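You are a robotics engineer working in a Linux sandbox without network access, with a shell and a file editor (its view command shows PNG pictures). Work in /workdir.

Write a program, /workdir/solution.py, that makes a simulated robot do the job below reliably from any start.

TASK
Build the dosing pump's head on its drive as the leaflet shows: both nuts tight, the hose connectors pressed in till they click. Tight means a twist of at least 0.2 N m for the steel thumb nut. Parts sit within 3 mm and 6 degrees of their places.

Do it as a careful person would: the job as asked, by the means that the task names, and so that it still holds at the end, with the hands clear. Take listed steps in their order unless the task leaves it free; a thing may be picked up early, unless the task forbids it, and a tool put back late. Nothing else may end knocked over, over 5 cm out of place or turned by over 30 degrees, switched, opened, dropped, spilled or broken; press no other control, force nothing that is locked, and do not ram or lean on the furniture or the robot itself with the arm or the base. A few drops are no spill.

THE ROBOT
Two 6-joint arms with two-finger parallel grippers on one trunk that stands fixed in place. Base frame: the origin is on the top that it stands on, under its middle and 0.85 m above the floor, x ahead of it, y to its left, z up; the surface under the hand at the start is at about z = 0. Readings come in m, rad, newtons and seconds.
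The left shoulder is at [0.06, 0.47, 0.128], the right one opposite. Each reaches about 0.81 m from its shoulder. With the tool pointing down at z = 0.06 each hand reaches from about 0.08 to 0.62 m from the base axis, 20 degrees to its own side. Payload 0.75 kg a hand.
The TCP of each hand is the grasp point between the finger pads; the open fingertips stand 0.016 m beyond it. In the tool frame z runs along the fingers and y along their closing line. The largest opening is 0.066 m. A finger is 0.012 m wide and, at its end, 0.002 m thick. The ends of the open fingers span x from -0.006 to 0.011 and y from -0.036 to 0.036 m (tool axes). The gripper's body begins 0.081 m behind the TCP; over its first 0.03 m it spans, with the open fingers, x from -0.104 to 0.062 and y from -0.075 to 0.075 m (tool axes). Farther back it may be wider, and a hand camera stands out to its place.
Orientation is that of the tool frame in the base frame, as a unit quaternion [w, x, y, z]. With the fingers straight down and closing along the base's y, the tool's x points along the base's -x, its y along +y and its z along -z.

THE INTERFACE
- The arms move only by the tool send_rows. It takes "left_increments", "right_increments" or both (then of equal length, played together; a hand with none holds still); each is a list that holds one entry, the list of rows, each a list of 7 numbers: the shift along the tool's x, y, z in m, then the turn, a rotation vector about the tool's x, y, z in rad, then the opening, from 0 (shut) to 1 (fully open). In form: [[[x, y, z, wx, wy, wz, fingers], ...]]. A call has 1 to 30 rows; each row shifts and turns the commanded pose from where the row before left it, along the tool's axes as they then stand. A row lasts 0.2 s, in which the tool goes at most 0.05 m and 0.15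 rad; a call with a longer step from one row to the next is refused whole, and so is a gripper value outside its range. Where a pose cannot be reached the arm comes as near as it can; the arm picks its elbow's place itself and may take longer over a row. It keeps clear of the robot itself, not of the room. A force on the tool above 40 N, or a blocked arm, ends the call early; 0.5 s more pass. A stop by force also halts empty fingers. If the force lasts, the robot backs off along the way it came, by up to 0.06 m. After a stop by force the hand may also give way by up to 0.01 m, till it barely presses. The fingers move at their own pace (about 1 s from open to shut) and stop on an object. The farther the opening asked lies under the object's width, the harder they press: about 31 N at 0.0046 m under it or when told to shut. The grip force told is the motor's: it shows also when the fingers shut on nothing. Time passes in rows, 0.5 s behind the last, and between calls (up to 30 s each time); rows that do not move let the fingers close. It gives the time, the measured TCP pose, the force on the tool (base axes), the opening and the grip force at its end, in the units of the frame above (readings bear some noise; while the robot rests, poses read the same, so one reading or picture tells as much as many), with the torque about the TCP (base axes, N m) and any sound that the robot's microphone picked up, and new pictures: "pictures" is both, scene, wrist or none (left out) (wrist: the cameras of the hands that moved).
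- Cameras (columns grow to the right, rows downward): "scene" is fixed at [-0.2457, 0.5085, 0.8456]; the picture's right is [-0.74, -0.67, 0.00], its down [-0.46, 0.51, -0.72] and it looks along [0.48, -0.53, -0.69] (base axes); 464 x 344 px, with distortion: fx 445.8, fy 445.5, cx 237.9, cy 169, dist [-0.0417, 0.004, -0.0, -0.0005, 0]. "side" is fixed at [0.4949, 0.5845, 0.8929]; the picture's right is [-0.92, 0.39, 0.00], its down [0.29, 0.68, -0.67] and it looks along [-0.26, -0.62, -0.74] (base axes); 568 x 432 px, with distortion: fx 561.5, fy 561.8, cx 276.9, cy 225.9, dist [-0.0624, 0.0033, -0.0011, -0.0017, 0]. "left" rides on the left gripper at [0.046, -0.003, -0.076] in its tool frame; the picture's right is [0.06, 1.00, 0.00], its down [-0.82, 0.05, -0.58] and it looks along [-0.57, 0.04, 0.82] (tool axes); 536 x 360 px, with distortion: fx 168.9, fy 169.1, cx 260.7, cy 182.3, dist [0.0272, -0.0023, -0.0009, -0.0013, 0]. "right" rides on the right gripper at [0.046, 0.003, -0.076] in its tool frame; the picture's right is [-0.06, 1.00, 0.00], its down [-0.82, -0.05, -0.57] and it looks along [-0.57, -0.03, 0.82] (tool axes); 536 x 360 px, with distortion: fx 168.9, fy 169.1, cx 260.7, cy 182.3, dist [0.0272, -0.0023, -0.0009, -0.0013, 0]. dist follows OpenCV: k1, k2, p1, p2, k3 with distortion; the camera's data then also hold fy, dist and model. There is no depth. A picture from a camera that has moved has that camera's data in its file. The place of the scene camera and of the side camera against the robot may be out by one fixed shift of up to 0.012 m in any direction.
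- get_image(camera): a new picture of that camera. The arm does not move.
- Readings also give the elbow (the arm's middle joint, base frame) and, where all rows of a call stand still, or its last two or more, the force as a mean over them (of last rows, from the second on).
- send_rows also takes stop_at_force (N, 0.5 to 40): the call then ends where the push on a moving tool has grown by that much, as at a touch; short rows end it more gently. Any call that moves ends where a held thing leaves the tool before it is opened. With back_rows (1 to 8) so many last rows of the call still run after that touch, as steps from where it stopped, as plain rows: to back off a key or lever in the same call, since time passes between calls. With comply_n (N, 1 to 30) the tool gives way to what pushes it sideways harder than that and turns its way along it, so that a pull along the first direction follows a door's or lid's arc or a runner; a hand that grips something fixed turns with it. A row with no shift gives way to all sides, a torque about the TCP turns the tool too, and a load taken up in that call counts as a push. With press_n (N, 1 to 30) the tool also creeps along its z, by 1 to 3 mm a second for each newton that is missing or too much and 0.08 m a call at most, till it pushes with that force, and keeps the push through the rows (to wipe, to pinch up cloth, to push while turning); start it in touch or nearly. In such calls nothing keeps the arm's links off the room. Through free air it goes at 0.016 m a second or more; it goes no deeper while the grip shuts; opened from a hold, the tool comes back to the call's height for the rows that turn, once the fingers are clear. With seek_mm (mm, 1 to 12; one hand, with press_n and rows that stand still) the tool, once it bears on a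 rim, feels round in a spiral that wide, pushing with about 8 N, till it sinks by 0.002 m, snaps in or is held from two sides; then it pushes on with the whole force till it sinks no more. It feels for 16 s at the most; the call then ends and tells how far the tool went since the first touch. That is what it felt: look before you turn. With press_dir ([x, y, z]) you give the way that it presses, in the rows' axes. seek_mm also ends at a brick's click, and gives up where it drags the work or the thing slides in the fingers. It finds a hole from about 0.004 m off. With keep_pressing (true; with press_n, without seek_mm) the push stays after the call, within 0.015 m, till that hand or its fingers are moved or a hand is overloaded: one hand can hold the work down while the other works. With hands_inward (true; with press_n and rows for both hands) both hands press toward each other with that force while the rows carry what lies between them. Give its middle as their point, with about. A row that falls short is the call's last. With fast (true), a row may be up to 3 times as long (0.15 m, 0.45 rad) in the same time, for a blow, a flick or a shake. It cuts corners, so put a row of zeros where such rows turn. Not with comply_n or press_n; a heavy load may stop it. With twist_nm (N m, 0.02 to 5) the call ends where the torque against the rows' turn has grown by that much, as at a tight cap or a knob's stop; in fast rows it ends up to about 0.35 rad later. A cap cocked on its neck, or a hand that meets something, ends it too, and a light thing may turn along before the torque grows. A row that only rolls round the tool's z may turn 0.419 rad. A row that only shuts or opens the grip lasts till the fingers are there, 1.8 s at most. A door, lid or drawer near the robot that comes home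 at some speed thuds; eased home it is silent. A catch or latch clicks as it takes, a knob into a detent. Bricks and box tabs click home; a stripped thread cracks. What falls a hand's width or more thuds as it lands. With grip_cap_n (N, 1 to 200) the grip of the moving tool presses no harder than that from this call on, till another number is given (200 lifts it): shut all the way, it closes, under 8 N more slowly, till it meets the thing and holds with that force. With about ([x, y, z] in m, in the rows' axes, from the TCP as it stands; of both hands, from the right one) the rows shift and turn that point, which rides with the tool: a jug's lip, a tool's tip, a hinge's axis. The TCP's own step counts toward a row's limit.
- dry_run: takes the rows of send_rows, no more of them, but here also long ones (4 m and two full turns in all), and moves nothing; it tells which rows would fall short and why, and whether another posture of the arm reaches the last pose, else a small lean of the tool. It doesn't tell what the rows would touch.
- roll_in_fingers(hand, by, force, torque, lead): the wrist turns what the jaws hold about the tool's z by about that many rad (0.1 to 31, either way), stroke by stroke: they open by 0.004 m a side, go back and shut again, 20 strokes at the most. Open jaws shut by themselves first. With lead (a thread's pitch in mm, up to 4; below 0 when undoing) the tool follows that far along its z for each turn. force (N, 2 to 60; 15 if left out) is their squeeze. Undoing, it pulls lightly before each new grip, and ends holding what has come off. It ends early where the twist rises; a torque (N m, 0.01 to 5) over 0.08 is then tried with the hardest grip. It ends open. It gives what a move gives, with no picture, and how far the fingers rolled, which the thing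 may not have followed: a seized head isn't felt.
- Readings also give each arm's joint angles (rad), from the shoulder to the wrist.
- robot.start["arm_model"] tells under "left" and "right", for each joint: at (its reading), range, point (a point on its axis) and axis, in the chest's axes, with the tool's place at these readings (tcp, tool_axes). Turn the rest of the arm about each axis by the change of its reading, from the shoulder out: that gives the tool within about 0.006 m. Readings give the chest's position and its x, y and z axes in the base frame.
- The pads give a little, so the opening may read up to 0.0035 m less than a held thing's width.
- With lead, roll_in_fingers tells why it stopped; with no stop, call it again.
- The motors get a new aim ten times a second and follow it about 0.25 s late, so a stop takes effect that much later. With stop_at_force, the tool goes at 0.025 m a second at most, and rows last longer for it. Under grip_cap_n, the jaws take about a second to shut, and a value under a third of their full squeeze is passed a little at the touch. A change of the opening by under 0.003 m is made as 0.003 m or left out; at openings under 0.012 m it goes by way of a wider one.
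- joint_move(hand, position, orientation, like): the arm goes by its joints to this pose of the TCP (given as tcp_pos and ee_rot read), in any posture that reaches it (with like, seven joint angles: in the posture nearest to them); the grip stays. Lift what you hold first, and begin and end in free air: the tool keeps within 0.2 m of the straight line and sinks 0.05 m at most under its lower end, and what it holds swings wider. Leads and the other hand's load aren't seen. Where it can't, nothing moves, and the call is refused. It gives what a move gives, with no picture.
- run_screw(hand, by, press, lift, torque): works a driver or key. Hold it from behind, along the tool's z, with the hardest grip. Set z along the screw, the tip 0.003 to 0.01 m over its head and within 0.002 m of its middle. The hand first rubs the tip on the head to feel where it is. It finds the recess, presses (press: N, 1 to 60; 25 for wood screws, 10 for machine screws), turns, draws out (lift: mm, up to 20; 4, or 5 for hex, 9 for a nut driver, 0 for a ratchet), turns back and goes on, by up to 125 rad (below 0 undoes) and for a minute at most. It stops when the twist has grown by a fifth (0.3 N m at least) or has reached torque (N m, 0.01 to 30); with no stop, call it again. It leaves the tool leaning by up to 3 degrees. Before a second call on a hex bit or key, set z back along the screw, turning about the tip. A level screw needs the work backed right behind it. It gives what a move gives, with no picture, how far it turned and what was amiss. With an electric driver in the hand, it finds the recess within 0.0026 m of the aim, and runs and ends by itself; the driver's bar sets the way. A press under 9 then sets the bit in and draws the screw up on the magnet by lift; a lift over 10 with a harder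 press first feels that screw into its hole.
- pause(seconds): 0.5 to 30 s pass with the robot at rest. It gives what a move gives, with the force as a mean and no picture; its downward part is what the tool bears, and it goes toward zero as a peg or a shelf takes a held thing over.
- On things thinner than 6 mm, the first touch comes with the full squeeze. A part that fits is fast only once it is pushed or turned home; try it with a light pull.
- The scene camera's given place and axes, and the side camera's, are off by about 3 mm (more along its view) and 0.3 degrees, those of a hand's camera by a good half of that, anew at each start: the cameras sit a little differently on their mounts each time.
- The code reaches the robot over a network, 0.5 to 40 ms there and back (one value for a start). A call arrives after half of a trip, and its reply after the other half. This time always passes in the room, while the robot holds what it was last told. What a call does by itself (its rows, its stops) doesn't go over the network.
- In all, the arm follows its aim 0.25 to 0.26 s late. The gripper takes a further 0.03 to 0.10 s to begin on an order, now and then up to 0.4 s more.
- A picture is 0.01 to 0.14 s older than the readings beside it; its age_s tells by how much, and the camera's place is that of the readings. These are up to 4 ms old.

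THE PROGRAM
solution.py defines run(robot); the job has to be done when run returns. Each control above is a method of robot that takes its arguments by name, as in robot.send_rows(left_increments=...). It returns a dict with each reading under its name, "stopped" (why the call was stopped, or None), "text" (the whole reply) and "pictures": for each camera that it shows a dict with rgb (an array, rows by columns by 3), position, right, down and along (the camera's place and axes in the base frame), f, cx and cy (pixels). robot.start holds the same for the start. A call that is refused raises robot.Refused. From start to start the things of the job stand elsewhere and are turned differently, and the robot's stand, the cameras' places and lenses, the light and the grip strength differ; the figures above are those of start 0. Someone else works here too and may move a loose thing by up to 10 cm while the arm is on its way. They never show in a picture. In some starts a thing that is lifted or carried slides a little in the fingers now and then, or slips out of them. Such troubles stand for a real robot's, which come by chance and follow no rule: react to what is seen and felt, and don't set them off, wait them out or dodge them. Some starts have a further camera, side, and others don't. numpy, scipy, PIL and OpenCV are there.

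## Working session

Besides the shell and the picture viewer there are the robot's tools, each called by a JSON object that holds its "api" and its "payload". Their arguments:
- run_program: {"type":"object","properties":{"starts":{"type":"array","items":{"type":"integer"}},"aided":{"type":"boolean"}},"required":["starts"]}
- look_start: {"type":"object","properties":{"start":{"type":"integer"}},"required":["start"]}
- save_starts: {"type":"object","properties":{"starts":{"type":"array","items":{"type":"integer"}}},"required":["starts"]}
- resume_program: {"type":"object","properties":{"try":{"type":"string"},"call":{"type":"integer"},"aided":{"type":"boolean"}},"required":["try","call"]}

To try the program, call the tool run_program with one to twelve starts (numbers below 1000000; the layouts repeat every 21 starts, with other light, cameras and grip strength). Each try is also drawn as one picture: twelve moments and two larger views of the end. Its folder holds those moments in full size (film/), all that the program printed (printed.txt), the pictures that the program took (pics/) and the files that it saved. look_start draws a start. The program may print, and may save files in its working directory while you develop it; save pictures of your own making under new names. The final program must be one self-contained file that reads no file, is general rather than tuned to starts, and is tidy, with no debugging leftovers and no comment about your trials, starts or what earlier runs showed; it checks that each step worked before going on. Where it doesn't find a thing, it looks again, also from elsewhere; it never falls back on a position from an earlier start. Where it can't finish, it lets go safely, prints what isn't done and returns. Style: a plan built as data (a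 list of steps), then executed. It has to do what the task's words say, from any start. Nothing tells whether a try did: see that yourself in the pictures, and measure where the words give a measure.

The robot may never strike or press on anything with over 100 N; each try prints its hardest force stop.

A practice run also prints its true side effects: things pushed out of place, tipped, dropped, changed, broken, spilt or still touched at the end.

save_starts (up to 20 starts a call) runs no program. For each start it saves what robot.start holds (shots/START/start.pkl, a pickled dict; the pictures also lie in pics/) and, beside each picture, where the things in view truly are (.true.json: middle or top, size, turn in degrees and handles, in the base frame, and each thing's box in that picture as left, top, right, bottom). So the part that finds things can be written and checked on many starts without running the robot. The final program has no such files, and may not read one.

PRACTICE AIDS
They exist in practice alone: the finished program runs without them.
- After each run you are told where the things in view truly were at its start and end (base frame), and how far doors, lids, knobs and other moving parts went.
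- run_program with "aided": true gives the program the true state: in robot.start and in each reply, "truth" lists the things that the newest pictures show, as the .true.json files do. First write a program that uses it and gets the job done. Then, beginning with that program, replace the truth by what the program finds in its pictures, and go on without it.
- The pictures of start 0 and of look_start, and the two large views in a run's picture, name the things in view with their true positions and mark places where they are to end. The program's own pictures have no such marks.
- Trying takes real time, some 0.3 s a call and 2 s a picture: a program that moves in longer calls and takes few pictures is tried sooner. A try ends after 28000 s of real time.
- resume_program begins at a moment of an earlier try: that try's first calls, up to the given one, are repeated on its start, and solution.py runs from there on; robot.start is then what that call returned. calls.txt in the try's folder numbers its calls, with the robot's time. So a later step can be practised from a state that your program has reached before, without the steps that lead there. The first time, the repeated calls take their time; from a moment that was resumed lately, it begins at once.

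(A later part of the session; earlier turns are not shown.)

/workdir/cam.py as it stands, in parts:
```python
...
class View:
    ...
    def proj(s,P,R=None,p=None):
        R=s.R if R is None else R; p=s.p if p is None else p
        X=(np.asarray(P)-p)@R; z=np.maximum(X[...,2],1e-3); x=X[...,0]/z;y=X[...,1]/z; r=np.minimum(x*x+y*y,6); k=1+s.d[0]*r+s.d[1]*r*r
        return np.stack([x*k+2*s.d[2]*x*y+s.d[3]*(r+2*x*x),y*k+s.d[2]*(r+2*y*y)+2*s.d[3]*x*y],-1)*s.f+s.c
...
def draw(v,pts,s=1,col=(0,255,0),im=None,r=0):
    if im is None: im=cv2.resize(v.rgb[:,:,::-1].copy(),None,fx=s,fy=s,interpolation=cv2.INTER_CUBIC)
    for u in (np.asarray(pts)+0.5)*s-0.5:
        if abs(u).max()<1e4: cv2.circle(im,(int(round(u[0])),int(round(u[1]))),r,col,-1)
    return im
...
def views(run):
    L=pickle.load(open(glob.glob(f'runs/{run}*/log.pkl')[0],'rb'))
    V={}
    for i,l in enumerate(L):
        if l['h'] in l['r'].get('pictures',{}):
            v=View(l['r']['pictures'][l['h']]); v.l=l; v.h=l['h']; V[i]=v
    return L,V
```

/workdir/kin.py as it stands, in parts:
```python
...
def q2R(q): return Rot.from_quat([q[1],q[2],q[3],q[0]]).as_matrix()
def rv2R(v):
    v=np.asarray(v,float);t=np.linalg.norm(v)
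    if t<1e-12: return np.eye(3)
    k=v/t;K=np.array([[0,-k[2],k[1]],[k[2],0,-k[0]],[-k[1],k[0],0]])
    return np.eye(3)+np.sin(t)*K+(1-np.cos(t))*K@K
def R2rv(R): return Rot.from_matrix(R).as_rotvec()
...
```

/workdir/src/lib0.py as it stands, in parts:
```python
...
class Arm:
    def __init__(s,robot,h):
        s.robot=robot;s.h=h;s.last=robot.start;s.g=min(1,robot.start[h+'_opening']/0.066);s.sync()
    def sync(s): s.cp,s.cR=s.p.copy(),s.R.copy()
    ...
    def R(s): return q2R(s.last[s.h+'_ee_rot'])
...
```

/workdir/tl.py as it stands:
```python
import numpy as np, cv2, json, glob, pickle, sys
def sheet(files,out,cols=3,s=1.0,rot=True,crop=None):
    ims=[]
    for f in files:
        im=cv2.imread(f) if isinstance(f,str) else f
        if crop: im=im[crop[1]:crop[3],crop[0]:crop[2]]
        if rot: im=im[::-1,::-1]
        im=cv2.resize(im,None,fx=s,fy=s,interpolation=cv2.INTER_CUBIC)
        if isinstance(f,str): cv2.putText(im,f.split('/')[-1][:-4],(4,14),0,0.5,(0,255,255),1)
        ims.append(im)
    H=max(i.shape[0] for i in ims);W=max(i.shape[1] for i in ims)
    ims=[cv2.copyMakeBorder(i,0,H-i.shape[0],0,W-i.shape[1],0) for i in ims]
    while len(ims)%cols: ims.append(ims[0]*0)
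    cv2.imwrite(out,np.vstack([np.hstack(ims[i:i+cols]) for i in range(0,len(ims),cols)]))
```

View /workdir/v/a.png

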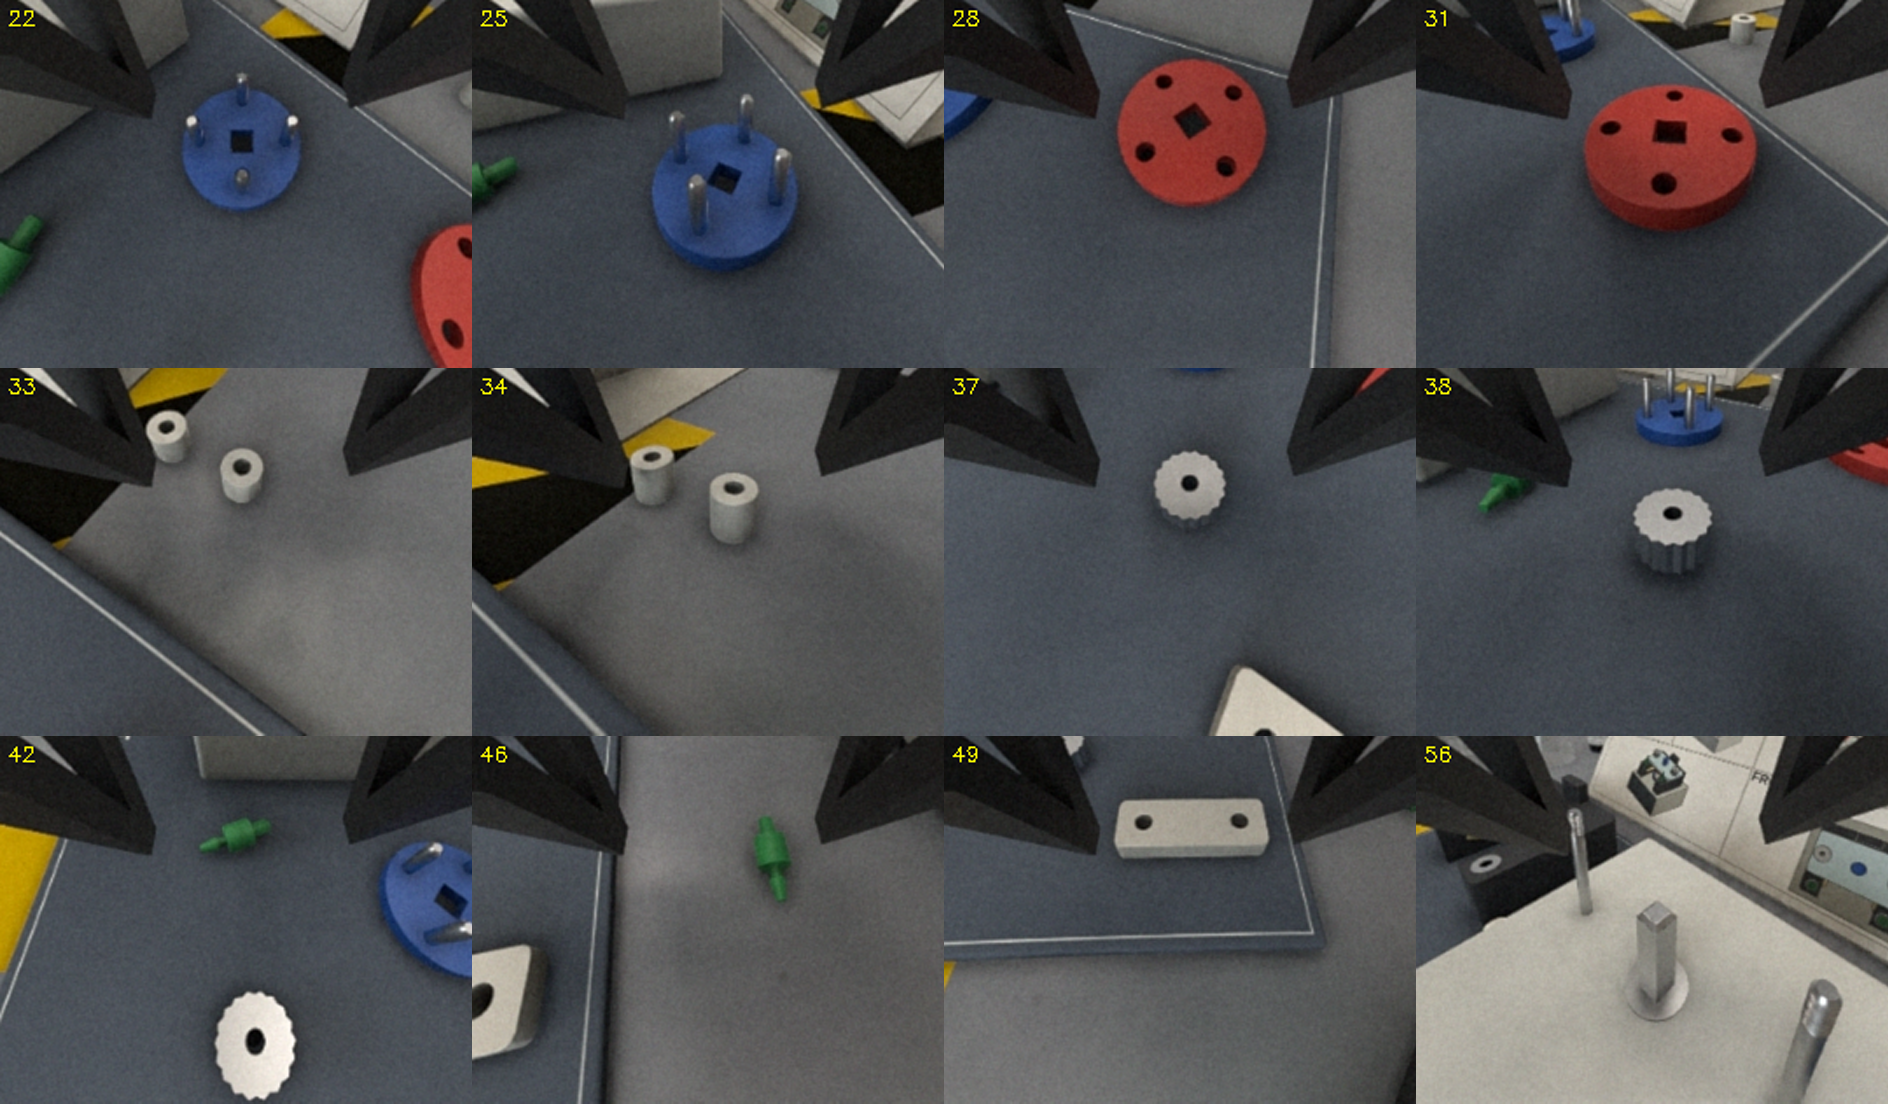

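```bash
cd /workdir; cat > edge.py <<'EOF'
"""offline edge fitting with free dimensions"""
from cam import *
from scipy.ndimage import gaussian_filter1d
def pose(p=(0,0,0),R=np.eye(3)):
    T=np.eye(4);T[:3,:3]=R;T[:3,3]=p;return T
def rz(a): return rv2R([0,0,a])
def inv(T): return pose(-T[:3,:3].T@T[:3,3],T[:3,:3].T)
def app(T,P): return P@T[:3,:3].T+T[:3,3]
def nudge(T,x): return pose(T[:3,3]+x[:3],rv2R(x[3:])@T[:3,:3])
CUE=dict(bright=(1/3,1/3,1/3),dark=(-1/3,-1/3,-1/3),red=(1,-.5,-.5),green=(-.5,1,-.5),blue=(-.5,-.5,1),notred=(-.8,0,0),notblue=(0,0,-.8),yellow=(.5,.5,-1),any=(0,0,0),line=(1/3,1/3,1/3))
NAMES=list(CUE); W=np.array([CUE[k] for k in NAMES],np.float32)
Z=np.array([0,0,1.])
def ci(c): return -1 if c is None else NAMES.index(c)
class Shape:
    def __init__(s): s.E=[];s.B=[];s.S=[]
    def add(s,P,T,n1,n2,sil,cre):
        n=len(P); b=lambda v:np.broadcast_to(v,(n,3))
        s.E.append(np.c_[P,b(T),b(n1),b(n2),np.full(n,ci(sil)),np.full(n,ci(cre))])
    def line(s,a,b,n1,n2,sil,cre,n):
        a,b=np.array(a,float),np.array(b,float); t=(np.arange(n)[:,None]+.5)/n
        s.add(a+t*(b-a),(b-a)/np.linalg.norm(b-a),n1,n2,sil,cre)
    def circle(s,c,r,up,sil,cre,n,flat=False,span=(0,2*np.pi)):
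        a=span[0]+(np.arange(n)+.5)/n*(span[1]-span[0]); o=np.c_[np.cos(a),np.sin(a),0*a]
        s.add(np.array(c)+r*o,np.cross(Z,o),up*Z,o*(1e-3 if flat else 1)+(up*Z if flat else 0),sil,cre)
    def poly(s,C,z,up,sil,cre,n,flat=False,trim=0.):
        for i in range(len(C)):
            a,b=np.r_[C[i],z],np.r_[C[(i+1)%len(C)],z]; t=(b-a)/np.linalg.norm(b-a); o=np.cross(t,Z)
            s.line(a+t*trim,b-t*trim,up*Z,o*(1e-3 if flat else 1)+(up*Z if flat else 0),sil,cre,n[i%len(n)])
    def barrel(s,c,z0,r0,z1,r1,cue,n): s.B.append((c,z0,r0,z1,r1,cue,n))
    def cyl(s,c,r,z0,z1): s.S.append(('c',c[0],c[1],r,z0,z1))
    def box(s,lo,hi): s.S.append(('b',np.array(lo),np.array(hi)))
    def samples(s,eye):
        "P,T,out,cue"
        out=[]
        if s.E:
            E=np.vstack(s.E);P,T,n1,n2=E[:,:3],E[:,3:6],E[:,6:9],E[:,9:12]
            d=eye-P;d/=np.linalg.norm(d,axis=1)[:,None]; a=(n1*d).sum(1);b=(n2*d).sum(1)
            flat=(n1*n2).sum(1)>.9
            o=np.where(flat[:,None],(n2-n1)*1e3,np.where(((a>0)&(b>0))[:,None],n2,n1+n2))
            cue=np.where((a>0)&(b>0),E[:,13],np.where((a>0)|(b>0),E[:,12],-1))
            cue[(np.abs(a)<.12)|(~flat&(np.abs(b)<.1))]=-1
            out.append(np.c_[P,T,o,cue])
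        for c,z0,r0,z1,r1,cue,n in s.B:
            t=(np.arange(n)+.5)/n; z=z0+t*(z1-z0); r=r0+t*(r1-r0); e=eye[:2]-c; D=np.hypot(*e); k=(r1-r0)/(z1-z0)
            cs=(r+k*(eye[2]-z))/D
            for sg in(1,-1):
                a=np.arctan2(e[1],e[0])+sg*np.arccos(np.clip(cs,-1,1)); o=np.c_[np.cos(a),np.sin(a),0*a]
                out.append(np.c_[np.c_[c[0]+0*z,c[1]+0*z,z]+r[:,None]*o,Z+k*o,o,np.where(abs(cs)<.9,ci(cue),-1)])
        A=np.vstack(out); return A[:,:3],A[:,3:6],A[:,6:9],A[:,9].astype(int)
    def hides(s,P,eye,m=-0.0006):
        d=eye-P; hit=np.zeros(len(P),bool); d=np.where(abs(d)<1e-9,1e-9,d)
        for S in s.S:
            if S[0]=='b':
                a=(S[1]-m-P)/d;b=(S[2]+m-P)/d; t0=np.minimum(a,b).max(1);t1=np.maximum(a,b).min(1)
            else:
                _,cx,cy,r,z0,z1=S; o=P[:,:2]-[cx,cy]; A=(d[:,:2]**2).sum(1);B=(o*d[:,:2]).sum(1);C=(o*o).sum(1)-(r+m)**2
                q=np.sqrt(np.maximum(B*B-A*C,0)); a=(z0-m-P[:,2])/d[:,2];b=(z1+m-P[:,2])/d[:,2]
                t0=np.maximum((-B-q)/A,np.minimum(a,b));t1=np.minimum((-B+q)/A,np.maximum(a,b))
            hit|=np.minimum(t1,1)>np.maximum(t0,0)+1e-6
        return hit
FING=[[(-4,33.6,18),(5,33.6,19),(-4,37,18),(5,37,19),(9,40,-41),(12,60,-35),(-21,42,-55),(-21,64,-50),(-8,45,-5),(10,46,-5)],[(9,40,-38),(12,62,-35),(22,42,-50),(22,66,-50),(19,41,-42),(19,66,-42),(22,42,-58),(22,66,-58),(-22,42,-58),(-22,42,-52),(-18,42,-72),(16,42,-72),(16,66,-72)]]
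def fmask(v):
    r=v.l['r'];op=r[v.h+'_opening']; R=q2R(r[v.h+'_ee_rot']).T@v.R0; p=np.array([0.046,0.003 if v.h=='right' else -0.003,-0.076])
    m=np.zeros(v.rgb.shape[:2],np.uint8)
    for F in FING:
        F=np.array(F)/1000-[0,(0.066-op)/2,0]
        for sg in(1,-1): cv2.fillConvexPoly(m,cv2.convexHull(np.round(v.proj(F*[1,sg,1],R,p)).astype(np.int32)),1)
    return cv2.dilate(m,np.ones((11,11),np.uint8))
def probe(v,uv,nrm,cue,reach):
    t=np.arange(-reach-2,reach+2.01,.5); tan=nrm[:,::-1]*[1,-1]; pr=0
    for k in(-1,0,1):
        g=(uv[:,None]+k*tan[:,None]+t[None,:,None]*nrm[:,None]).astype(np.float32)
        pr=pr+cv2.remap(v.img,g[...,0],g[...,1],cv2.INTER_CUBIC,borderMode=cv2.BORDER_REPLICATE)/3
    g=-gaussian_filter1d(pr,1.2,axis=1,order=1,mode='nearest')*2
    r=(g*W[cue][:,None]).sum(2)
    k=cue==NAMES.index('any'); r[k]=np.sqrt((g[k]**2).mean(2))
    k=cue==NAMES.index('line'); r[k]=-gaussian_filter1d(pr[k].mean(2),2.,axis=1,order=2,mode='nearest')*8
    c=r[:,4:-4];l=r[:,3:-5];h=r[:,5:-3]; t=t[4:-4]
    sc=np.where((c>l)&(c>=h),np.maximum(c,0)**.5,0)*np.exp(-.5*(t/(.7*reach))**2)
    j=sc.argmax(1);i=np.arange(len(j)); c,l,h=c[i,j],l[i,j],h[i,j]
    return t[j]+.25*np.clip((h-l)/np.maximum(2*c-l-h,1e-6),-1,1),np.where(sc[i,j]>0,c,0)
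def measure(v,shape,T,others,reach):
    eye=app(inv(T),v.p); P,Tn,O,cue=shape.samples(eye); Pw=app(T,P)
    uv=v.proj(Pw); ok=(cue>=0)&((Pw-v.p)@v.R[:,2]>.02)&(uv>4).all(1)&(uv<[531,355]).all(1)
    if not hasattr(v,'mask'): v.mask=fmask(v)
    ok[ok]=v.mask[uv[ok,1].astype(int),uv[ok,0].astype(int)]==0
    ok[ok]=~shape.hides(P[ok],eye)
    for s,To in others:
        I=inv(To); ok[ok]=~s.hides(app(I,Pw[ok]),app(I,v.p),0.0015)
    idx=np.flatnonzero(ok)
    if len(idx)<3: return None
    uv=uv[idx]; t=v.proj(app(T,P[idx]+1e-4*Tn[idx]))-uv; n=t[:,::-1]*[1,-1]; n/=np.linalg.norm(n,axis=1)[:,None]
    n*=np.sign(((v.proj(app(T,P[idx]+1e-4*O[idx]))-uv)*n).sum(1))[:,None]
    d,g=probe(v,uv,n,cue[idx],reach)
    return dict(idx=idx,uv=uv+d[:,None]*n,n=n,w=np.clip((g-2)/8,0,1),cue=cue[idx],eye=eye,g=g)
def bundle(V,build,D,free,reaches,vprior=(0.008,0.06),dprior=0.01,verbose=True,movecam=True):
    """build(D)-> dict name:(shape,T,[fit?]); free = list of keys of D"""
    ids=list(V);G=len(free);D0=dict(D)
    for reach in reaches:
        S=build(D); M={}
        for i in ids:
            for k,(s,T) in S.items():
                if not(s.E or s.B) or k in getattr(V[i],'skip',()): continue
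                m=measure(V[i],s,T,[o for kk,o in S.items() if kk!=k and kk not in getattr(V[i],'skip',())],reach)
                if m: M[i,k]=m
        for it in range(3):
            S=build(D); Sd=[build({**D,f:D[f]+1e-5}) for f in free]
            H=np.zeros((G+6*len(ids),)*2);b=np.zeros(len(H)); stat={}
            for (i,k),m in M.items():
                v=V[i]; pts=lambda S:app(S[k][1],S[k][0].samples(m['eye'])[0][m['idx']])
                P=pts(S); res=lambda uv:((uv-m['uv'])*m['n']).sum(1); r=res(v.proj(P))
                Jg=[(res(v.proj(pts(s)))-r)/1e-5 if (k in OWN.get(f,(k,))) else 0*r for s,f in zip(Sd,free)]
                Jv=[(res(v.proj(P,rv2R(e[3:])@v.R,v.p+e[:3]))-r)/1e-5*movecam for e in np.eye(6)*1e-5]
                Jm=np.array(Jg+Jv).T; c=max(.35,reach*.25/(1+it*.5)); w=m['w']/(1+(r/c)**2)**2/c**2/4
                ix=np.r_[np.arange(G),G+6*ids.index(i)+np.arange(6)].astype(int)
                H[np.ix_(ix,ix)]+=Jm.T@(w[:,None]*Jm); b[ix]-=Jm.T@(w*r); m['r']=r
                stat.setdefault(k,[]).append(r[m['w']>.3])
            for j,f in enumerate(free):
                sg=dprior*(20 if 'yaw' in f or 'tilt' in f else 1); H[j,j]+=1/sg**2; b[j]-=(D[f]-D0[f])/sg**2
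            for j,i in enumerate(ids):
                v=V[i]; p1,R1=getattr(v,'prior',(v.p0,v.R0)); e=np.r_[v.p-p1,R2rv(v.R@R1.T)]; w=1/np.repeat(vprior,3)**2; ix=G+6*j+np.arange(6)
                H[ix,ix]+=w;b[ix]-=w*e
            x=np.linalg.solve(H,b)
            for j,f in enumerate(free): D[f]+=x[j]
            for j,i in enumerate(ids):
                v=V[i];e=x[G+6*j:G+6*j+6]; v.p=v.p+e[:3]; v.R=rv2R(e[3:])@v.R
    C=np.linalg.inv(H)
    for j,i in enumerate(ids): V[i].cov=C[G+6*j:G+6*j+6,G+6*j:G+6*j+6]
    if verbose:
        print({k:(len(np.concatenate(r)),round(float(np.median(abs(np.concatenate(r)))),2)) for k,r in stat.items() if len(np.concatenate(r))})
        print(', '.join('%s %.2f(%.2f)'%((f,np.degrees(D[f]),np.degrees(C[j,j]**.5)) if 'yaw' in f or 'tilt' in f else (f,D[f]*1000,1000*C[j,j]**.5)) for j,f in enumerate(free)))
    return M
OWN={}
def show(V,M,i,s=1,crop=None):
    v=V[i]; im=draw(v,[],s)
    for (j,k),m in M.items():
        if j==i:
            pr=m['uv']+m['r'][:,None]*m['n']; good=(abs(m['r'])<.6)&(m['w']>.2)
            draw(v,pr[good],s,(0,255,0),im,int(s>2));draw(v,pr[~good],s,(0,0,255),im,int(s>2))
    im=im[::-1,::-1].copy()
    if crop: im=im[int(crop[1]*s):int(crop[3]*s),int(crop[0]*s):int(crop[2]*s)].copy()
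    cv2.putText(im,str(i),(4,14),0,0.5,(0,255,255),1); return im
def rectc(hx,hy,c=(0,0)): return [(c[0]-hx,c[1]-hy),(c[0]+hx,c[1]-hy),(c[0]+hx,c[1]+hy),(c[0]-hx,c[1]+hy)]
EOF
cat > ba1.py <<'EOF'
from edge import *
D=dict(top=0.0675,hx=0.0695,hy=0.0745,lx=0.120,ly=0.305,bx=-0.015,by=0.0,sx=0.01,sy=0.05,sr=0.0025,
 discx=0.391,discy=-0.339,rotx=0.369,roty=-0.229,nutx=0.282,nuty=-0.273,nut2x=0.199,nut2y=0.011)
def build(D):
    S={}; T=pose((0.323,-0.087,0))
    s=Shape(); s.poly(rectc(D['hx'],D['hy']),D['top'],1,'bright',None,[24],trim=0.008); s.box((-.069,-.074,.008),(.069,.074,.0665)); S['drive']=(s,T)
    s=Shape(); s.poly(rectc(D['lx'],D['ly'],(D['bx'],D['by'])),0.008,1,None,'line',[40,100],flat=True,trim=.006); S['board']=(s,T)
    s=Shape()
    for sg in(1,-1): s.barrel(np.array([D['sx'],sg*D['sy']]),.072,D['sr'],.108,D['sr'],'dark',12)
    S['stud']=(s,T)
    s=Shape(); s.box((-.058,-.062,0),(.058,.062,.045)); S['cass']=(s,pose((.355,.113,.008)))
    s=Shape(); s.circle((0,0,.009),.028,1,'red',None,40); s.circle((0,0,0),.028,-1,'red',None,40); s.cyl((0,0),.028,0,.009); S['disc']=(s,pose((D['discx'],D['discy'],.008)))
    for k in('nut','nut2'):
        s=Shape(); s.circle((0,0,.016),.003,1,None,'dark',10,flat=True); s.cyl((0,0),.013,0,.016); S[k]=(s,pose((D[k+'x'],D[k+'y'],.008)))
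    return S
if __name__=='__main__':
    L,V=views('005'); V={i:v for i,v in V.items()}
    bundle(V,build,D,[],[14,10,8,6])
    M=bundle(V,build,D,['sx','sy'],[8,6,4,3])
    M=bundle(V,build,D,['top','lx','ly','bx','by','sx','sy','sr','hx','hy'],[4,3,2,2])
    sheet([show(V,M,i) for i in [2,48,52,54,63,77]],'v/a.png',3,1,rot=False)
    pickle.dump({i:(v.p,v.R,v.cov) for i,v in V.items()},open('v/p005.pkl','wb'))
EOF
time python3 ba1.py
```

```text
{'drive': (5090, 0.14), 'board': (4998, 0.22), 'stud': (2437, 2.74), 'disc': (2280, 0.3), 'nut': (568, 0.42), 'nut2': (179, 0.37)}

{'drive': (5106, 0.1), 'board': (4743, 0.17), 'stud': (2945, 0.38), 'disc': (2268, 0.31), 'nut': (577, 0.39), 'nut2': (179, 0.37)}
sx 5.12(0.06), sy 49.09(0.06)
{'drive': (5074, 0.07), 'board': (4519, 0.09), 'stud': (2964, 0.1), 'disc': (2221, 0.23), 'nut': (577, 0.21), 'nut2': (172, 0.51)}
top 70.00(0.14), lx 119.46(0.06), ly 303.57(0.15), bx -14.41(0.07), by -0.27(0.16), sx 5.07(0.06), sy 48.36(0.07), sr 2.69(0.01), hx 68.54(0.07), hy 73.60(0.07)
real	0m17.920s
user	0m18.066s
sys	0m0.287s
```

View /workdir/v/a.png

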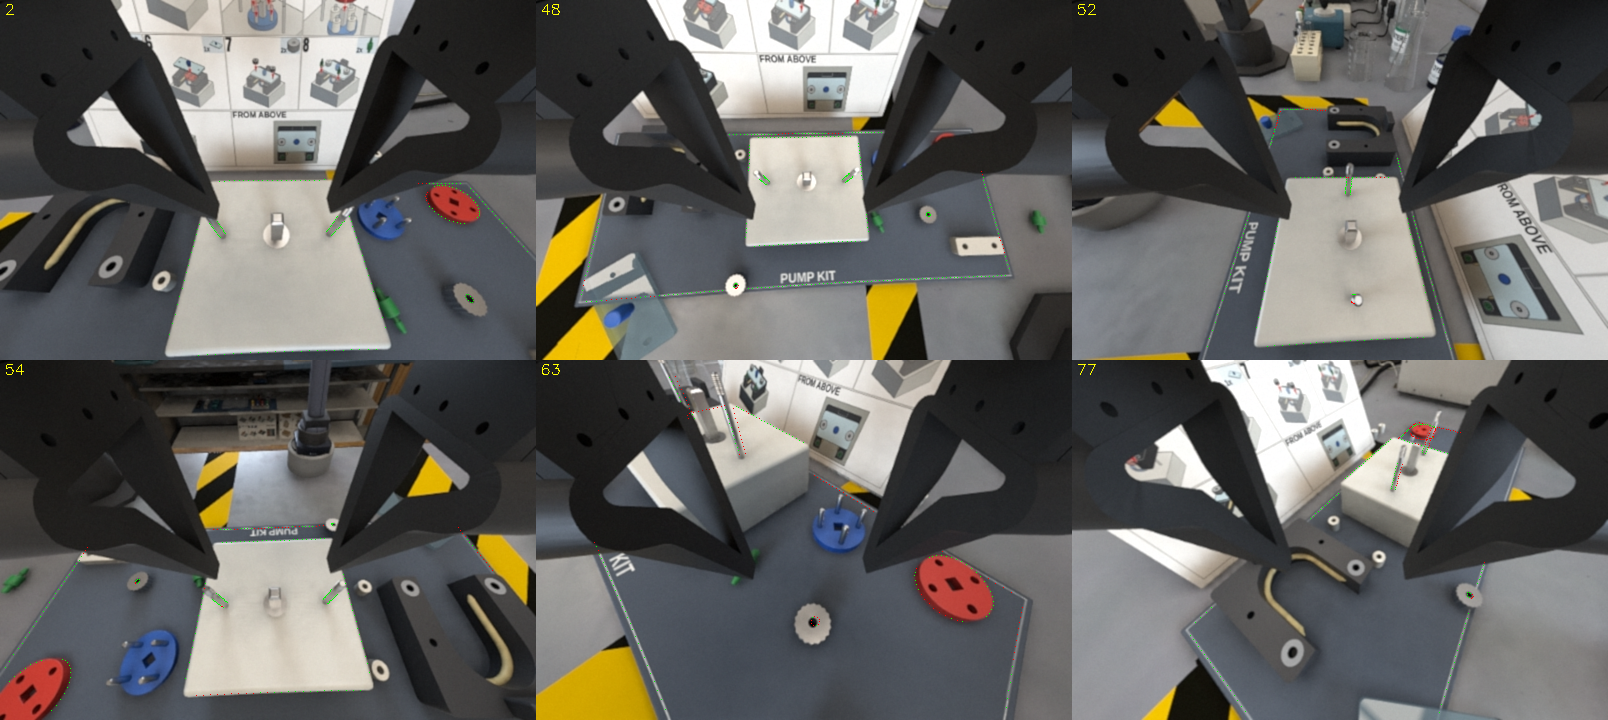

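```bash
cd /workdir; cat > an1.py <<'EOF'
from edge import *
L,V=views('005'); P=pickle.load(open('v/p005.pkl','rb'))
st=pickle.load(open('shots/0/start.pkl','rb')); K={h:Kin(st,h) for h in ['left','right']}
f=lambda v:' '.join('%6.1f'%x for x in v*1000)
for i,v in V.items():
    if 5<i<46 and i%4: continue
    r=v.l['r'];h=v.h;k=K[h]; q=np.array(r[h+'_joint angles'])[J]
    Tt=pose(r[h+'_tcp_pos'],q2R(r[h+'_ee_rot'])); M=inv(Tt)@pose(v.p0,v.R0)
    T1=pose(P[i][0],P[i][1])@inv(M)
    qm=k.ik(Tt[:3,3],Tt[:3,:3],q); q1=k.ik(T1[:3,3],T1[:3,:3],q)
    print('%2d'%i,h[0],'dq',f(q1-qm),'| dp',f(T1[:3,3]-Tt[:3,3]),'| dr',f(R2rv(T1[:3,:3]@Tt[:3,:3].T)),'| q',' '.join('%5.2f'%x for x in q),'sd %.1f'%(1000*np.sqrt(np.trace(P[i][2][:3,:3]))))
EOF
python3 an1.py
```

```text
 1 r dq   19.3   -0.9   -4.0  -34.8   -5.0   -8.5 | dp   -0.6    2.7    1.8 | dr  -11.4  -34.1   30.0 | q  0.97  0.38  1.26 -0.01  1.52  0.97 sd 0.5
 2 r dq   19.0   -2.1   -2.9  -34.2   -5.0   -8.5 | dp   -0.8    2.6    2.0 | dr  -10.8  -33.7   31.3 | q  0.97  0.38  1.30 -0.01  1.46  0.97 sd 0.5
 3 r dq   19.4   -1.3   -3.7  -34.1   -5.6   -8.7 | dp   -0.7    3.0    1.9 | dr  -10.3  -33.9   31.9 | q  0.97  0.38  1.30 -0.01  1.46  0.97 sd 0.5
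 4 r dq   19.4   -1.2   -3.5  -34.2   -5.6   -8.8 | dp   -0.8    3.0    1.8 | dr  -10.5  -33.8   32.2 | q  0.97  0.39  1.30 -0.01  1.46  0.97 sd 0.5
 5 r dq   19.7   -2.2   -3.3  -34.6   -4.8   -8.3 | dp   -0.9    2.8    2.2 | dr  -10.7  -34.3   32.0 | q  0.97  0.39  1.30 -0.01  1.46  0.97 sd 0.5
 8 r dq   18.7   -1.7   -3.8  -33.8   -4.9   -9.4 | dp   -0.6    2.8    2.1 | dr  -10.5  -33.4   32.0 | q  0.96  0.39  1.29 -0.01  1.46  0.96 sd 0.4
12 r dq   19.4   -2.3   -3.0  -34.0   -5.2   -8.6 | dp   -0.8    2.8    2.1 | dr  -10.3  -33.7   32.3 | q  0.97  0.39  1.30 -0.01  1.46  0.96 sd 0.4
16 r dq   18.3   -0.9   -4.7  -32.8   -3.9  -10.1 | dp   -0.5    2.8    2.0 | dr  -10.2  -32.1   32.9 | q  0.97  0.39  1.32 -0.01  1.45  0.97 sd 0.5
20 r dq   18.7   -1.9   -2.4  -33.7   -6.2   -9.4 | dp   -0.6    2.7    1.8 | dr   -9.9  -33.5   32.4 | q  0.97  0.39  1.30 -0.01  1.46  0.97 sd 0.4
24 r dq   19.0   -2.4   -3.2  -33.9   -5.0   -8.9 | dp   -0.8    2.7    2.3 | dr  -10.0  -33.8   31.9 | q  0.97  0.40  1.29 -0.01  1.46  0.97 sd 0.4
28 r dq   18.8   -2.5   -3.1  -33.6   -4.9   -9.5 | dp   -0.7    2.7    2.3 | dr   -9.8  -33.2   33.0 | q  0.97  0.40  1.31 -0.01  1.46  0.97 sd 0.4
32 r dq   19.3   -2.7   -2.9  -33.9   -5.1   -8.6 | dp   -0.9    2.8    2.3 | dr  -10.0  -33.6   32.6 | q  0.97  0.39  1.31 -0.01  1.45  0.97 sd 0.4
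36 r dq   19.6   -3.0   -2.1  -34.8   -6.4   -8.1 | dp   -0.8    2.8    2.2 | dr   -9.9  -34.9   31.8 | q  0.97  0.39  1.30 -0.01  1.47  0.97 sd 0.4
40 r dq   19.4   -2.8   -2.3  -34.4   -5.3   -8.8 | dp   -0.9    2.6    2.2 | dr  -10.6  -33.9   32.4 | q  0.97  0.39  1.30 -0.01  1.46  0.97 sd 0.4
44 r dq   19.2   -2.4   -2.7  -34.3   -5.7   -8.5 | dp   -0.8    2.8    2.1 | dr  -10.2  -34.1   32.4 | q  0.97  0.39  1.31 -0.01  1.45  0.97 sd 0.4
46 r dq   19.1   -1.2   -3.8  -33.3   -4.9   -9.2 | dp   -0.8    2.9    1.9 | dr  -10.3  -32.7   32.8 | q  0.97  0.39  1.31 -0.01  1.45  0.97 sd 0.5
47 r dq   19.2    4.0  -11.2  -35.0   -1.8   -8.1 | dp   -0.0    3.3    1.7 | dr  -10.6  -34.3   25.2 | q  1.01  0.35  1.16 -0.01  1.66  1.01 sd 0.8
48 r dq   16.7   -0.3   -4.5  -31.8   -8.2  -10.6 | dp   -0.6    2.4   -1.0 | dr   -6.1  -32.2   21.4 | q  0.87  0.53  0.96  0.34  1.92  0.95 sd 0.5
49 r dq   17.8   -2.3   -1.6  -31.9   -9.4   -9.6 | dp   -0.3    3.0    1.7 | dr   -6.7  -33.5   30.1 | q  0.98  0.39  1.26 -0.01  1.52  0.20 sd 0.5
50 r dq   18.3   -1.3   -2.6  -30.6   -9.5   -9.1 | dp   -1.2    3.4    0.4 | dr   -4.5  -30.3   23.9 | q  0.95  0.66  0.82  0.04  2.01  0.18 sd 0.4
51 r dq   19.2   -4.1    0.2  -36.2   -9.5   -5.9 | dp   -1.8    3.6    3.4 | dr   -8.5  -38.2   34.9 | q  1.01  0.12  1.71 -0.13  0.92  0.28 sd 0.6
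52 r dq   18.5   -3.9    0.3  -30.7  -13.0  -10.2 | dp   -0.7    3.4    1.9 | dr   -3.4  -34.5   31.1 | q  0.97  0.37  1.27 -0.01  1.51 -0.59 sd 0.6
53 r dq   20.2   -1.4   -4.5  -30.2   -7.5   -8.4 | dp   -1.4    4.0    2.1 | dr   -5.7  -32.4   30.7 | q  0.98  0.37  1.26 -0.01  1.51 -1.38 sd 0.6
54 r dq   19.9    3.8  -10.6  -28.9    1.1  -12.6 | dp   -1.6    3.9    1.6 | dr  -11.4  -27.0   34.3 | q  0.98  0.37  1.26 -0.01  1.51 -2.16 sd 0.5
55 r dq   18.0   -6.5    5.1  -30.2  -17.1  -11.5 | dp   -1.3    2.8   -0.4 | dr   -1.9  -34.5   24.5 | q  0.87  0.54  1.02  0.25  1.81 -0.67 sd 0.6
56 r dq   16.5    2.6  -10.2  -28.6   -2.9  -14.6 | dp   -0.2    4.6    3.5 | dr   -6.8  -26.4   32.9 | q  1.11  0.44  1.19 -0.34  1.63  0.33 sd 1.0
57 r dq   20.2   -0.9   -4.9  -35.5   -2.3   -9.0 | dp   -1.0    2.7    2.1 | dr  -12.8  -33.8   32.0 | q  0.98  0.39  1.25 -0.01  1.52  1.76 sd 0.4
58 r dq   22.0   -1.7   -2.2  -36.0   -3.2   -7.2 | dp   -1.9    2.7    1.6 | dr  -13.9  -33.6   32.0 | q  0.98  0.39  1.26 -0.01  1.52  2.55 sd 0.5
59 r dq   12.6    5.9  -17.9  -25.9    5.6  -17.0 | dp    1.5    3.2    2.9 | dr   -6.0  -25.3   33.3 | q  1.10  0.23  1.50 -0.01  1.44  1.11 sd 0.8
60 r dq    9.1   48.0  -32.5  -31.5   10.4   -5.7 | dp    4.9    6.3   -7.3 | dr  -33.4  -20.1   26.6 | q  1.27  0.01  1.95 -0.01  1.20  1.28 sd 0.8
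61 r dq    7.7    4.5   -3.3  -21.3   -0.6  -23.0 | dp    1.2    0.7   -0.8 | dr   -7.2  -17.3   40.0 | q  1.24  0.21  1.81 -0.01  1.13  1.25 sd 1.5
62 r dq   33.7   -4.0   -6.9  -34.6   -1.1    6.1 | dp    0.7    2.8    3.0 | dr  -10.2  -33.0   40.0 | q  0.89 -0.38  2.32 -0.01  1.20  0.12 sd 1.5
63 r dq   36.5  -22.2   21.7  -48.4  -29.1   18.6 | dp   -2.6    2.3    1.7 | dr   -8.9  -50.4   42.8 | q  0.75  0.01  2.08 -0.01  1.06 -0.03 sd 0.6
64 r dq   20.8  -10.9    4.4  -29.2   -8.5   -7.8 | dp   -0.6    1.1    2.5 | dr  -17.0  -27.6   32.7 | q  0.53 -0.06  1.76 -0.01  1.46 -1.03 sd 0.8
65 r dq   21.5   -8.1    2.4  -27.7   -5.8   -7.6 | dp   -0.4    3.1    3.8 | dr  -15.9  -22.4   32.5 | q  0.61  0.19  1.46 -0.29  1.69 -0.96 sd 1.0
66 r dq   14.8   -8.9    7.4  -25.0  -12.2  -16.8 | dp   -0.4    1.6    1.8 | dr  -13.0  -23.8   39.9 | q  0.55  0.27  1.62 -0.01  1.24 -1.02 sd 0.8
67 r dq   19.1   -5.8    3.9  -33.4   -6.8   -8.8 | dp   -0.1    1.2    1.3 | dr  -23.1  -21.6   41.2 | q  0.47  0.17  1.81 -0.01  1.18  0.47 sd 3.2
68 r dq   11.4  -23.1   27.0  -27.0  -26.7  -19.1 | dp   -1.4   -1.9    0.8 | dr  -13.6  -32.2   29.2 | q  0.47  0.09  1.41 -0.01  1.66  0.47 sd 4.6
69 r dq   14.8   -5.9    1.7  -27.0   -9.2  -11.8 | dp    0.6   -0.7   -0.2 | dr  -15.6  -21.9   24.2 | q  0.36 -0.04  1.61  0.15  1.98  0.39 sd 1.6
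70 r dq   34.8   -1.8   -8.3  -33.6   -0.3    6.8 | dp    1.1    0.7    3.0 | dr  -17.6  -30.2   23.7 | q  0.72 -0.57  2.02 -0.01  1.70  0.72 sd 3.3
71 l dq  -14.3   13.7    2.3   38.8   25.7   12.7 | dp   -4.8   -1.9   -4.1 | dr  -15.4   54.3   21.6 | q  0.47 -0.28  1.71 -0.01  1.73 -0.31 sd 9.8
72 l dq   11.2    0.2    4.9   -5.0  -12.9   57.6 | dp   -1.8   -3.5   -1.5 | dr   -3.9   -9.3   46.6 | q  0.93  0.14  1.33 -0.01  1.68  0.14 sd 2.7
73 l dq    4.8    2.7    3.9    0.2  -11.9   51.6 | dp   -0.7   -2.8   -2.7 | dr    1.5  -15.0   44.5 | q  1.01  0.50  0.91 -0.03  2.00 -0.05 sd 1.1
74 l dq    5.1    6.0   -2.2   -1.2   -9.0   53.5 | dp   -0.7   -3.3   -2.3 | dr   -3.9   -5.2   48.3 | q  1.05  0.48  1.09 -0.01  1.60  0.00 sd 0.8
75 l dq    4.3    9.5   -8.9   -3.7   -3.9   54.8 | dp   -0.2   -3.4   -1.6 | dr  -12.8   13.6   45.6 | q  1.09  0.43  1.24 -0.03  1.07  0.04 sd 0.7
76 l dq    4.8    6.1   -4.3   -7.8   -6.4   57.9 | dp   -0.7   -2.7   -1.2 | dr  -17.4   18.5   42.5 | q  1.10  0.59  1.03 -0.05  0.94  0.07 sd 0.6
77 l dq    4.2    6.7   -3.2    0.2   -8.9   53.2 | dp   -0.1   -3.3   -2.1 | dr   -4.8   -3.9   48.9 | q  1.00  0.32  1.43 -0.01  1.41 -0.04 sd 0.8
78 l dq   -0.2  -13.4   25.8    5.9  -29.3   46.0 | dp   -1.4   -0.0   -1.4 | dr  -17.0   -6.9   47.0 | q  0.88  0.40  1.38 -0.02  1.37  0.87 sd 10.5
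79 l dq   -3.7  -11.4   19.0   10.6  -21.6   36.9 | dp   -0.2   -0.5   -0.0 | dr   -4.1   -2.8   44.8 | q  0.77  0.58  1.12  0.23  1.69  0.77 sd 9.9
80 l dq   -7.9   32.3  -61.3    2.6   44.1  -14.5 | dp    6.6   -2.9    2.5 | dr    9.9   11.9   -5.8 | q  0.90  0.46  1.32 -0.01  1.39 -0.67 sd 1.7
81 l dq    1.8   -1.0    8.7    2.0  -19.9   47.4 | dp    0.0   -2.0   -2.1 | dr  -10.9   -6.5   45.9 | q  0.90  0.45  1.37 -0.01  1.33  0.11 sd 8.6
82 l dq    4.7   10.8   -7.6   -2.1   -6.0   54.1 | dp    0.1   -3.7   -1.9 | dr   -2.0   -4.0   48.7 | q  1.18  0.08  1.76 -0.01  1.32  0.39 sd 1.2
83 l dq   30.7    4.0   -2.4  -46.4   -1.7   34.9 | dp   -2.4   -2.3   -0.6 | dr   14.0  -39.0  -17.1 | q  1.18  0.14  1.90 -0.01  1.10  0.39 sd 1.8
84 l dq    3.6   -4.8   16.7   -8.5  -33.1   53.7 | dp    0.6   -0.9   -2.7 | dr  -17.4  -15.6   45.3 | q  1.16  0.11  1.97 -0.01  1.08  1.16 sd 6.4
85 l dq    2.1   12.8  -14.0    0.1    3.2   48.3 | dp    1.0   -3.3   -0.6 | dr    1.3    0.3   46.2 | q  1.04  0.04  1.45 -0.01  1.65  1.04 sd 1.4
```

```bash
cd /workdir
cat > armcal.py <<'EOF'
from edge import *
def prep(V,st):
    K={h:Kin(st,h) for h in ['left','right']}
    for v in V.values(): v.q=np.array(v.l['r'][v.h+'_joint angles'])[J]; v.k=K[v.h]
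def model(v,x):
    p,R,A,P=v.k.fk(v.q,True); c=p-0.12*R[:,2]
    g=(A*np.cross(c-P,-Z)).sum(1)
    p1,R1=v.k.fk(v.q+x[:6]+g*np.array([0,x[12],x[13],x[14],x[14],0]))
    return pose(p1,R1)@inv(pose(p,R))@pose(v.p0,v.R0)@pose(x[6:9],rv2R(x[9:12]))
def fitarm(V,h,grav=0.02,maxsd=0.0015,verbose=True):
    vs=[v for v in V.values() if v.h==h and np.trace(v.cov[:3,:3])**.5<maxsd]
    Ws=[np.linalg.cholesky(np.linalg.inv(v.cov+np.diag([.0002]*3+[.0007]*3)**2)).T for v in vs]
    err=lambda v,T:np.r_[v.p-T[:3,3],R2rv(v.R@T[:3,:3].T)]
    sg=np.r_[[.04]*6,[.002]*3,[.004]*3,[grav]*3]
    def res(x,rob=True):
        E=np.array([W@err(v,model(v,x)) for v,W in zip(vs,Ws)]); n=np.linalg.norm(E,axis=1)
        return np.r_[(E*(np.sqrt(9*np.log1p(n*n/9))/n)[:,None]).ravel(),x/sg]
    x=least_squares(res,np.zeros(15),x_scale=sg).x
    E=np.array([err(v,model(v,x)) for v in vs])
    if verbose: print(h,len(vs),'x',np.round(x*1000,1),'med abs err',np.round(np.median(abs(E),0)*1000,2))
    for v in V.values():
        if v.h==h: T=model(v,x); v.prior=(T[:3,3],T[:3,:3])
    return x
def reset(V):
    for v in V.values(): v.p,v.R=v.prior[0].copy(),v.prior[1].copy()
EOF
cat > ba2.py <<'EOF'
from armcal import *
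import ba1
D=dict(top=0.0705,hx=0.069,hy=0.074,lx=0.120,ly=0.305,bx=-0.015,by=0.0,sx=0.005,sy=0.0485,sr=0.0027,discx=0.391,discy=-0.339,nutx=0.282,nuty=-0.273,nut2x=0.199,nut2y=0.011)
VV={}
for run,s in(('005',0),('006',0)):
    L,V=views(run); V={i:v for i,v in V.items() if not(run=='005' and 2<i<47 and i%8) and v.l['tag'] not in('grip',) and not 2<i<8}
    prep(V,pickle.load(open('shots/0/start.pkl','rb')))
    bundle(V,ba1.build,D,[],[16,12,8,6,4,3],verbose=False)
    for k in range(2):
        for h in('left','right'): fitarm(V,h,maxsd=.003)
        reset(V); bundle(V,ba1.build,D,[],[5,3,2],vprior=(.002,.01),verbose=False)
    VV.update({(run,i):v for i,v in V.items()})
for k in range(2):
    M=bundle(VV,ba1.build,D,list(D),[2,2],vprior=(.0007,.003))
    for run in('005','006'):
        for h in('left','right'): fitarm({i:v for i,v in VV.items() if i[0]==run},h)
for v in VV.values(): del v.img
pickle.dump((VV,D),open('v/VV.pkl','wb'))
for i,v in VV.items():
    if i[1]%3==0: print(i,v.h[0],v.l['tag'],np.round(1000*np.r_[v.p-v.prior[0],R2rv(v.R@v.prior[1].T)],1))
EOF
time python3 ba2.py
```

```text
left 10 x [-0.2 -2.7 -2.7  6.2  0.3 47.6 -1.1  0.1  1.1 -0.8  4.3  2.7 10.6 -7.6  0.9] med abs err [0.33 0.48 0.27 1.05 0.86 0.98]
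right 29 x [ 17.6  -3.8  12.2 -29.   -9.5 -11.3  -0.3   1.6  -2.2  -2.5  -0.2  -0.    5.3 -38.1 -16.6] med abs err [0.4  0.38 0.27 1.17 0.96 0.61]
left 15 x [  0.4  -3.2  -0.6   6.2   1.1  48.   -0.8  -0.1   1.3  -1.4   4.2   2.6  11.5 -15.2   3. ] med abs err [0.26 0.25 0.21 0.61 0.74 1.  ]
right 31 x [ 17.8  -4.9   9.1 -29.2  -8.3 -11.1  -0.2   1.5  -2.   -2.5  -0.2  -0.    7.8 -31.2 -12.2] med abs err [0.45 0.25 0.25 0.93 1.02 0.6 ]
left 6 x [-1.  -3.4  5.3  4.1 -6.8 44.6 -1.3  0.4 -1.  -2.4  3.4  2.1 -0.1 -3.3 -4.6] med abs err [0.68 0.76 1.   5.   4.31 1.33]
right 23 x [ 14.9   5.7   6.8 -27.8  -7.  -12.6   0.3   0.7  -1.9  -3.1  -2.6  -2.5  -5.2 -45.4 -18.7] med abs err [0.88 0.92 0.57 4.9  5.7  2.25]
left 11 x [  0.5  -4.3   4.9   3.6  -4.7  46.7  -1.3   0.4  -0.9  -2.1   5.2   3.4   1.4  -5.4 -11.8] med abs err [0.44 0.44 0.24 1.1  2.47 1.33]
right 29 x [ 14.9   4.1   6.9 -27.9  -8.5 -12.3   0.6   0.9  -1.9  -1.7  -2.8  -2.9  -2.6 -41.8 -28.3] med abs err [0.46 0.41 0.39 1.45 2.19 1.19]
{'drive': (3182, 0.09), 'board': (6251, 0.1), 'stud': (2114, 0.16), 'disc': (1273, 0.23), 'nut': (311, 0.32), 'nut2': (330, 0.23)}
top 69.54(0.09), hx 69.27(0.05), hy 74.34(0.06), lx 120.00(0.04), ly 305.05(0.10), bx -14.81(0.05), by 0.10(0.09), sx 5.12(0.04), sy 48.81(0.05), sr 2.71(0.02), discx 390.49(0.08), discy -339.48(0.11), nutx 281.40(0.09), nuty -273.34(0.12), nut2x 199.08(0.11), nut2y 12.19(0.16)
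left 15 x [ -0.   -1.5   0.2   5.8   0.5  47.6  -0.9  -0.1   1.2  -2.    4.1   2.6   7.9 -13.9   8.3] med abs err [0.1  0.07 0.23 0.37 0.58 0.42]
right 31 x [ 17.9  -1.9   8.9 -29.6  -8.4 -11.   -0.2   1.2  -2.1  -2.7  -0.3  -0.    2.3 -30.7  -8.6] med abs err [0.28 0.2  0.24 1.06 0.88 0.52]
left 11 x [  0.3  -3.2   6.2   3.3  -4.4  46.6  -1.2   0.3  -0.8  -1.5   5.5   3.6  -1.4  -9.9 -14.6] med abs err [0.24 0.14 0.16 0.47 0.84 0.62]
right 29 x [ 15.1   5.7   4.5 -28.7  -9.  -11.6   0.6   0.8  -2.2  -1.9  -2.9  -3.   -5.8 -32.  -28.8] med abs err [0.41 0.33 0.24 0.7  0.68 0.65]
{'drive': (3184, 0.09), 'board': (6245, 0.09), 'stud': (2109, 0.17), 'disc': (1277, 0.24), 'nut': (313, 0.27), 'nut2': (329, 0.18)}
top 69.34(0.09), hx 69.33(0.05), hy 74.39(0.06), lx 119.97(0.04), ly 305.06(0.10), bx -14.80(0.05), by 0.10(0.09), sx 5.11(0.04), sy 48.87(0.04), sr 2.72(0.02), discx 390.41(0.08), discy -339.62(0.11), nutx 281.21(0.08), nuty -273.60(0.11), nut2x 199.05(0.10), nut2y 12.38(0.14)
left 15 x [ -0.1  -0.8   0.1   5.6   0.3  47.5  -0.9  -0.2   1.2  -2.4   4.    2.5   6.1 -12.    9.1] med abs err [0.1  0.08 0.16 0.39 0.41 0.55]
right 31 x [ 18.   -1.    8.2 -29.8  -8.2 -10.7  -0.2   1.1  -2.1  -3.1  -0.2  -0.    1.1 -29.4  -7.6] med abs err [0.28 0.14 0.2  1.04 0.8  0.5 ]
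left 11 x [  0.1  -3.    5.9   3.3  -4.3  46.4  -1.3   0.3  -0.6  -1.4   5.6   3.6  -2.3  -8.4 -13.1] med abs err [0.19 0.13 0.13 0.54 0.58 0.64]
right 29 x [ 15.2   6.3   4.5 -29.1  -8.9 -11.2   0.6   0.7  -2.3  -2.4  -2.8  -3.   -6.6 -32.  -26.7] med abs err [0.37 0.26 0.21 0.63 0.81 0.57]
('005', 24) r y-1 [ 0.  -0.   0.2 -0.   0.1 -0.5]
('005', 48) r cal [ 0.   0.  -0.2  2.7 -0.8 -1.7]
('005', 51) r cal [ 0.3  0.1 -0.1 -1.3 -2.4 -1.4]
('005', 54) r cal [-0.1  0.6 -0.2 -1.1  0.4  0.7]
('005', 57) r cal [-0.1  0.1  0.1 -0.4 -1.1  0.9]
('005', 60) r cal [-1.2  1.   0.4  3.8  0.7  1.6]
('005', 63) r cal [-1.  -0.1 -0.   0.4 -0.8  0.2]
('005', 66) r cal [-0.8 -0.5 -0.4 -1.7 -0.2  1.3]
('005', 69) r cal [-0.6 -0.3  0.3  1.2  2.7 -1.1]
('005', 72) l cal [-0.1  0.1  0.5 -0.1 -0.  -0.4]
('005', 75) l cal [-0.2  0.  -0.   0.4 -1.  -0.5]
('005', 78) l cal [0.  0.1 0.2 0.4 0.1 0.9]
('005', 81) l cal [ 0.1 -0.1  0.2 -0.3 -0.2  1.2]
('005', 84) l cal [ 0.1  0.1 -0.2  1.1  0.4 -0.3]
('006', 24) r rotor [ 0.5  0.3  0.2 -0.2  1.4 -0.6]
('006', 30) r disc [-0.3  0.3 -0.   0.1  0.1 -0.5]
('006', 33) r roller [-0.9  0.   0.2  0.2  2.3 -0.6]
('006', 39) r nut [ 0.1  0.5  0.1  1.2 -0.8  0.4]
('006', 42) r conn [ 0.3  0.6  0.   1.3 -0.2  0.4]
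('006', 51) r block [-0.4  1.8 -0.  -0.3 -0.   1.1]
('006', 54) r drive [-0.1 -0.2  0.4  0.6 -0.6 -1.1]
('006', 57) r drive [ 0.4  0.2 -0.3 -0.8 -3.5  0. ]
('006', 63) l cass [-0.1 -0.   0.1 -0.1 -0.6  0.8]
('006', 66) l cass [-0.2  0.4  0.2 -0.1 -1.1  0.8]
('006', 69) l cass [-0.1 -0.  -0.2  1.2  0.2 -1.6]
('006', 72) l cover [-0.3 -0.4 -0.1  0.6 -0.3  1.5]
('006', 75) l cover [-0.2 -0.4 -0.3 -0.5  0.6 -0.2]
real	0m41.733s
user	0m42.246s
sys	0m0.313s
```

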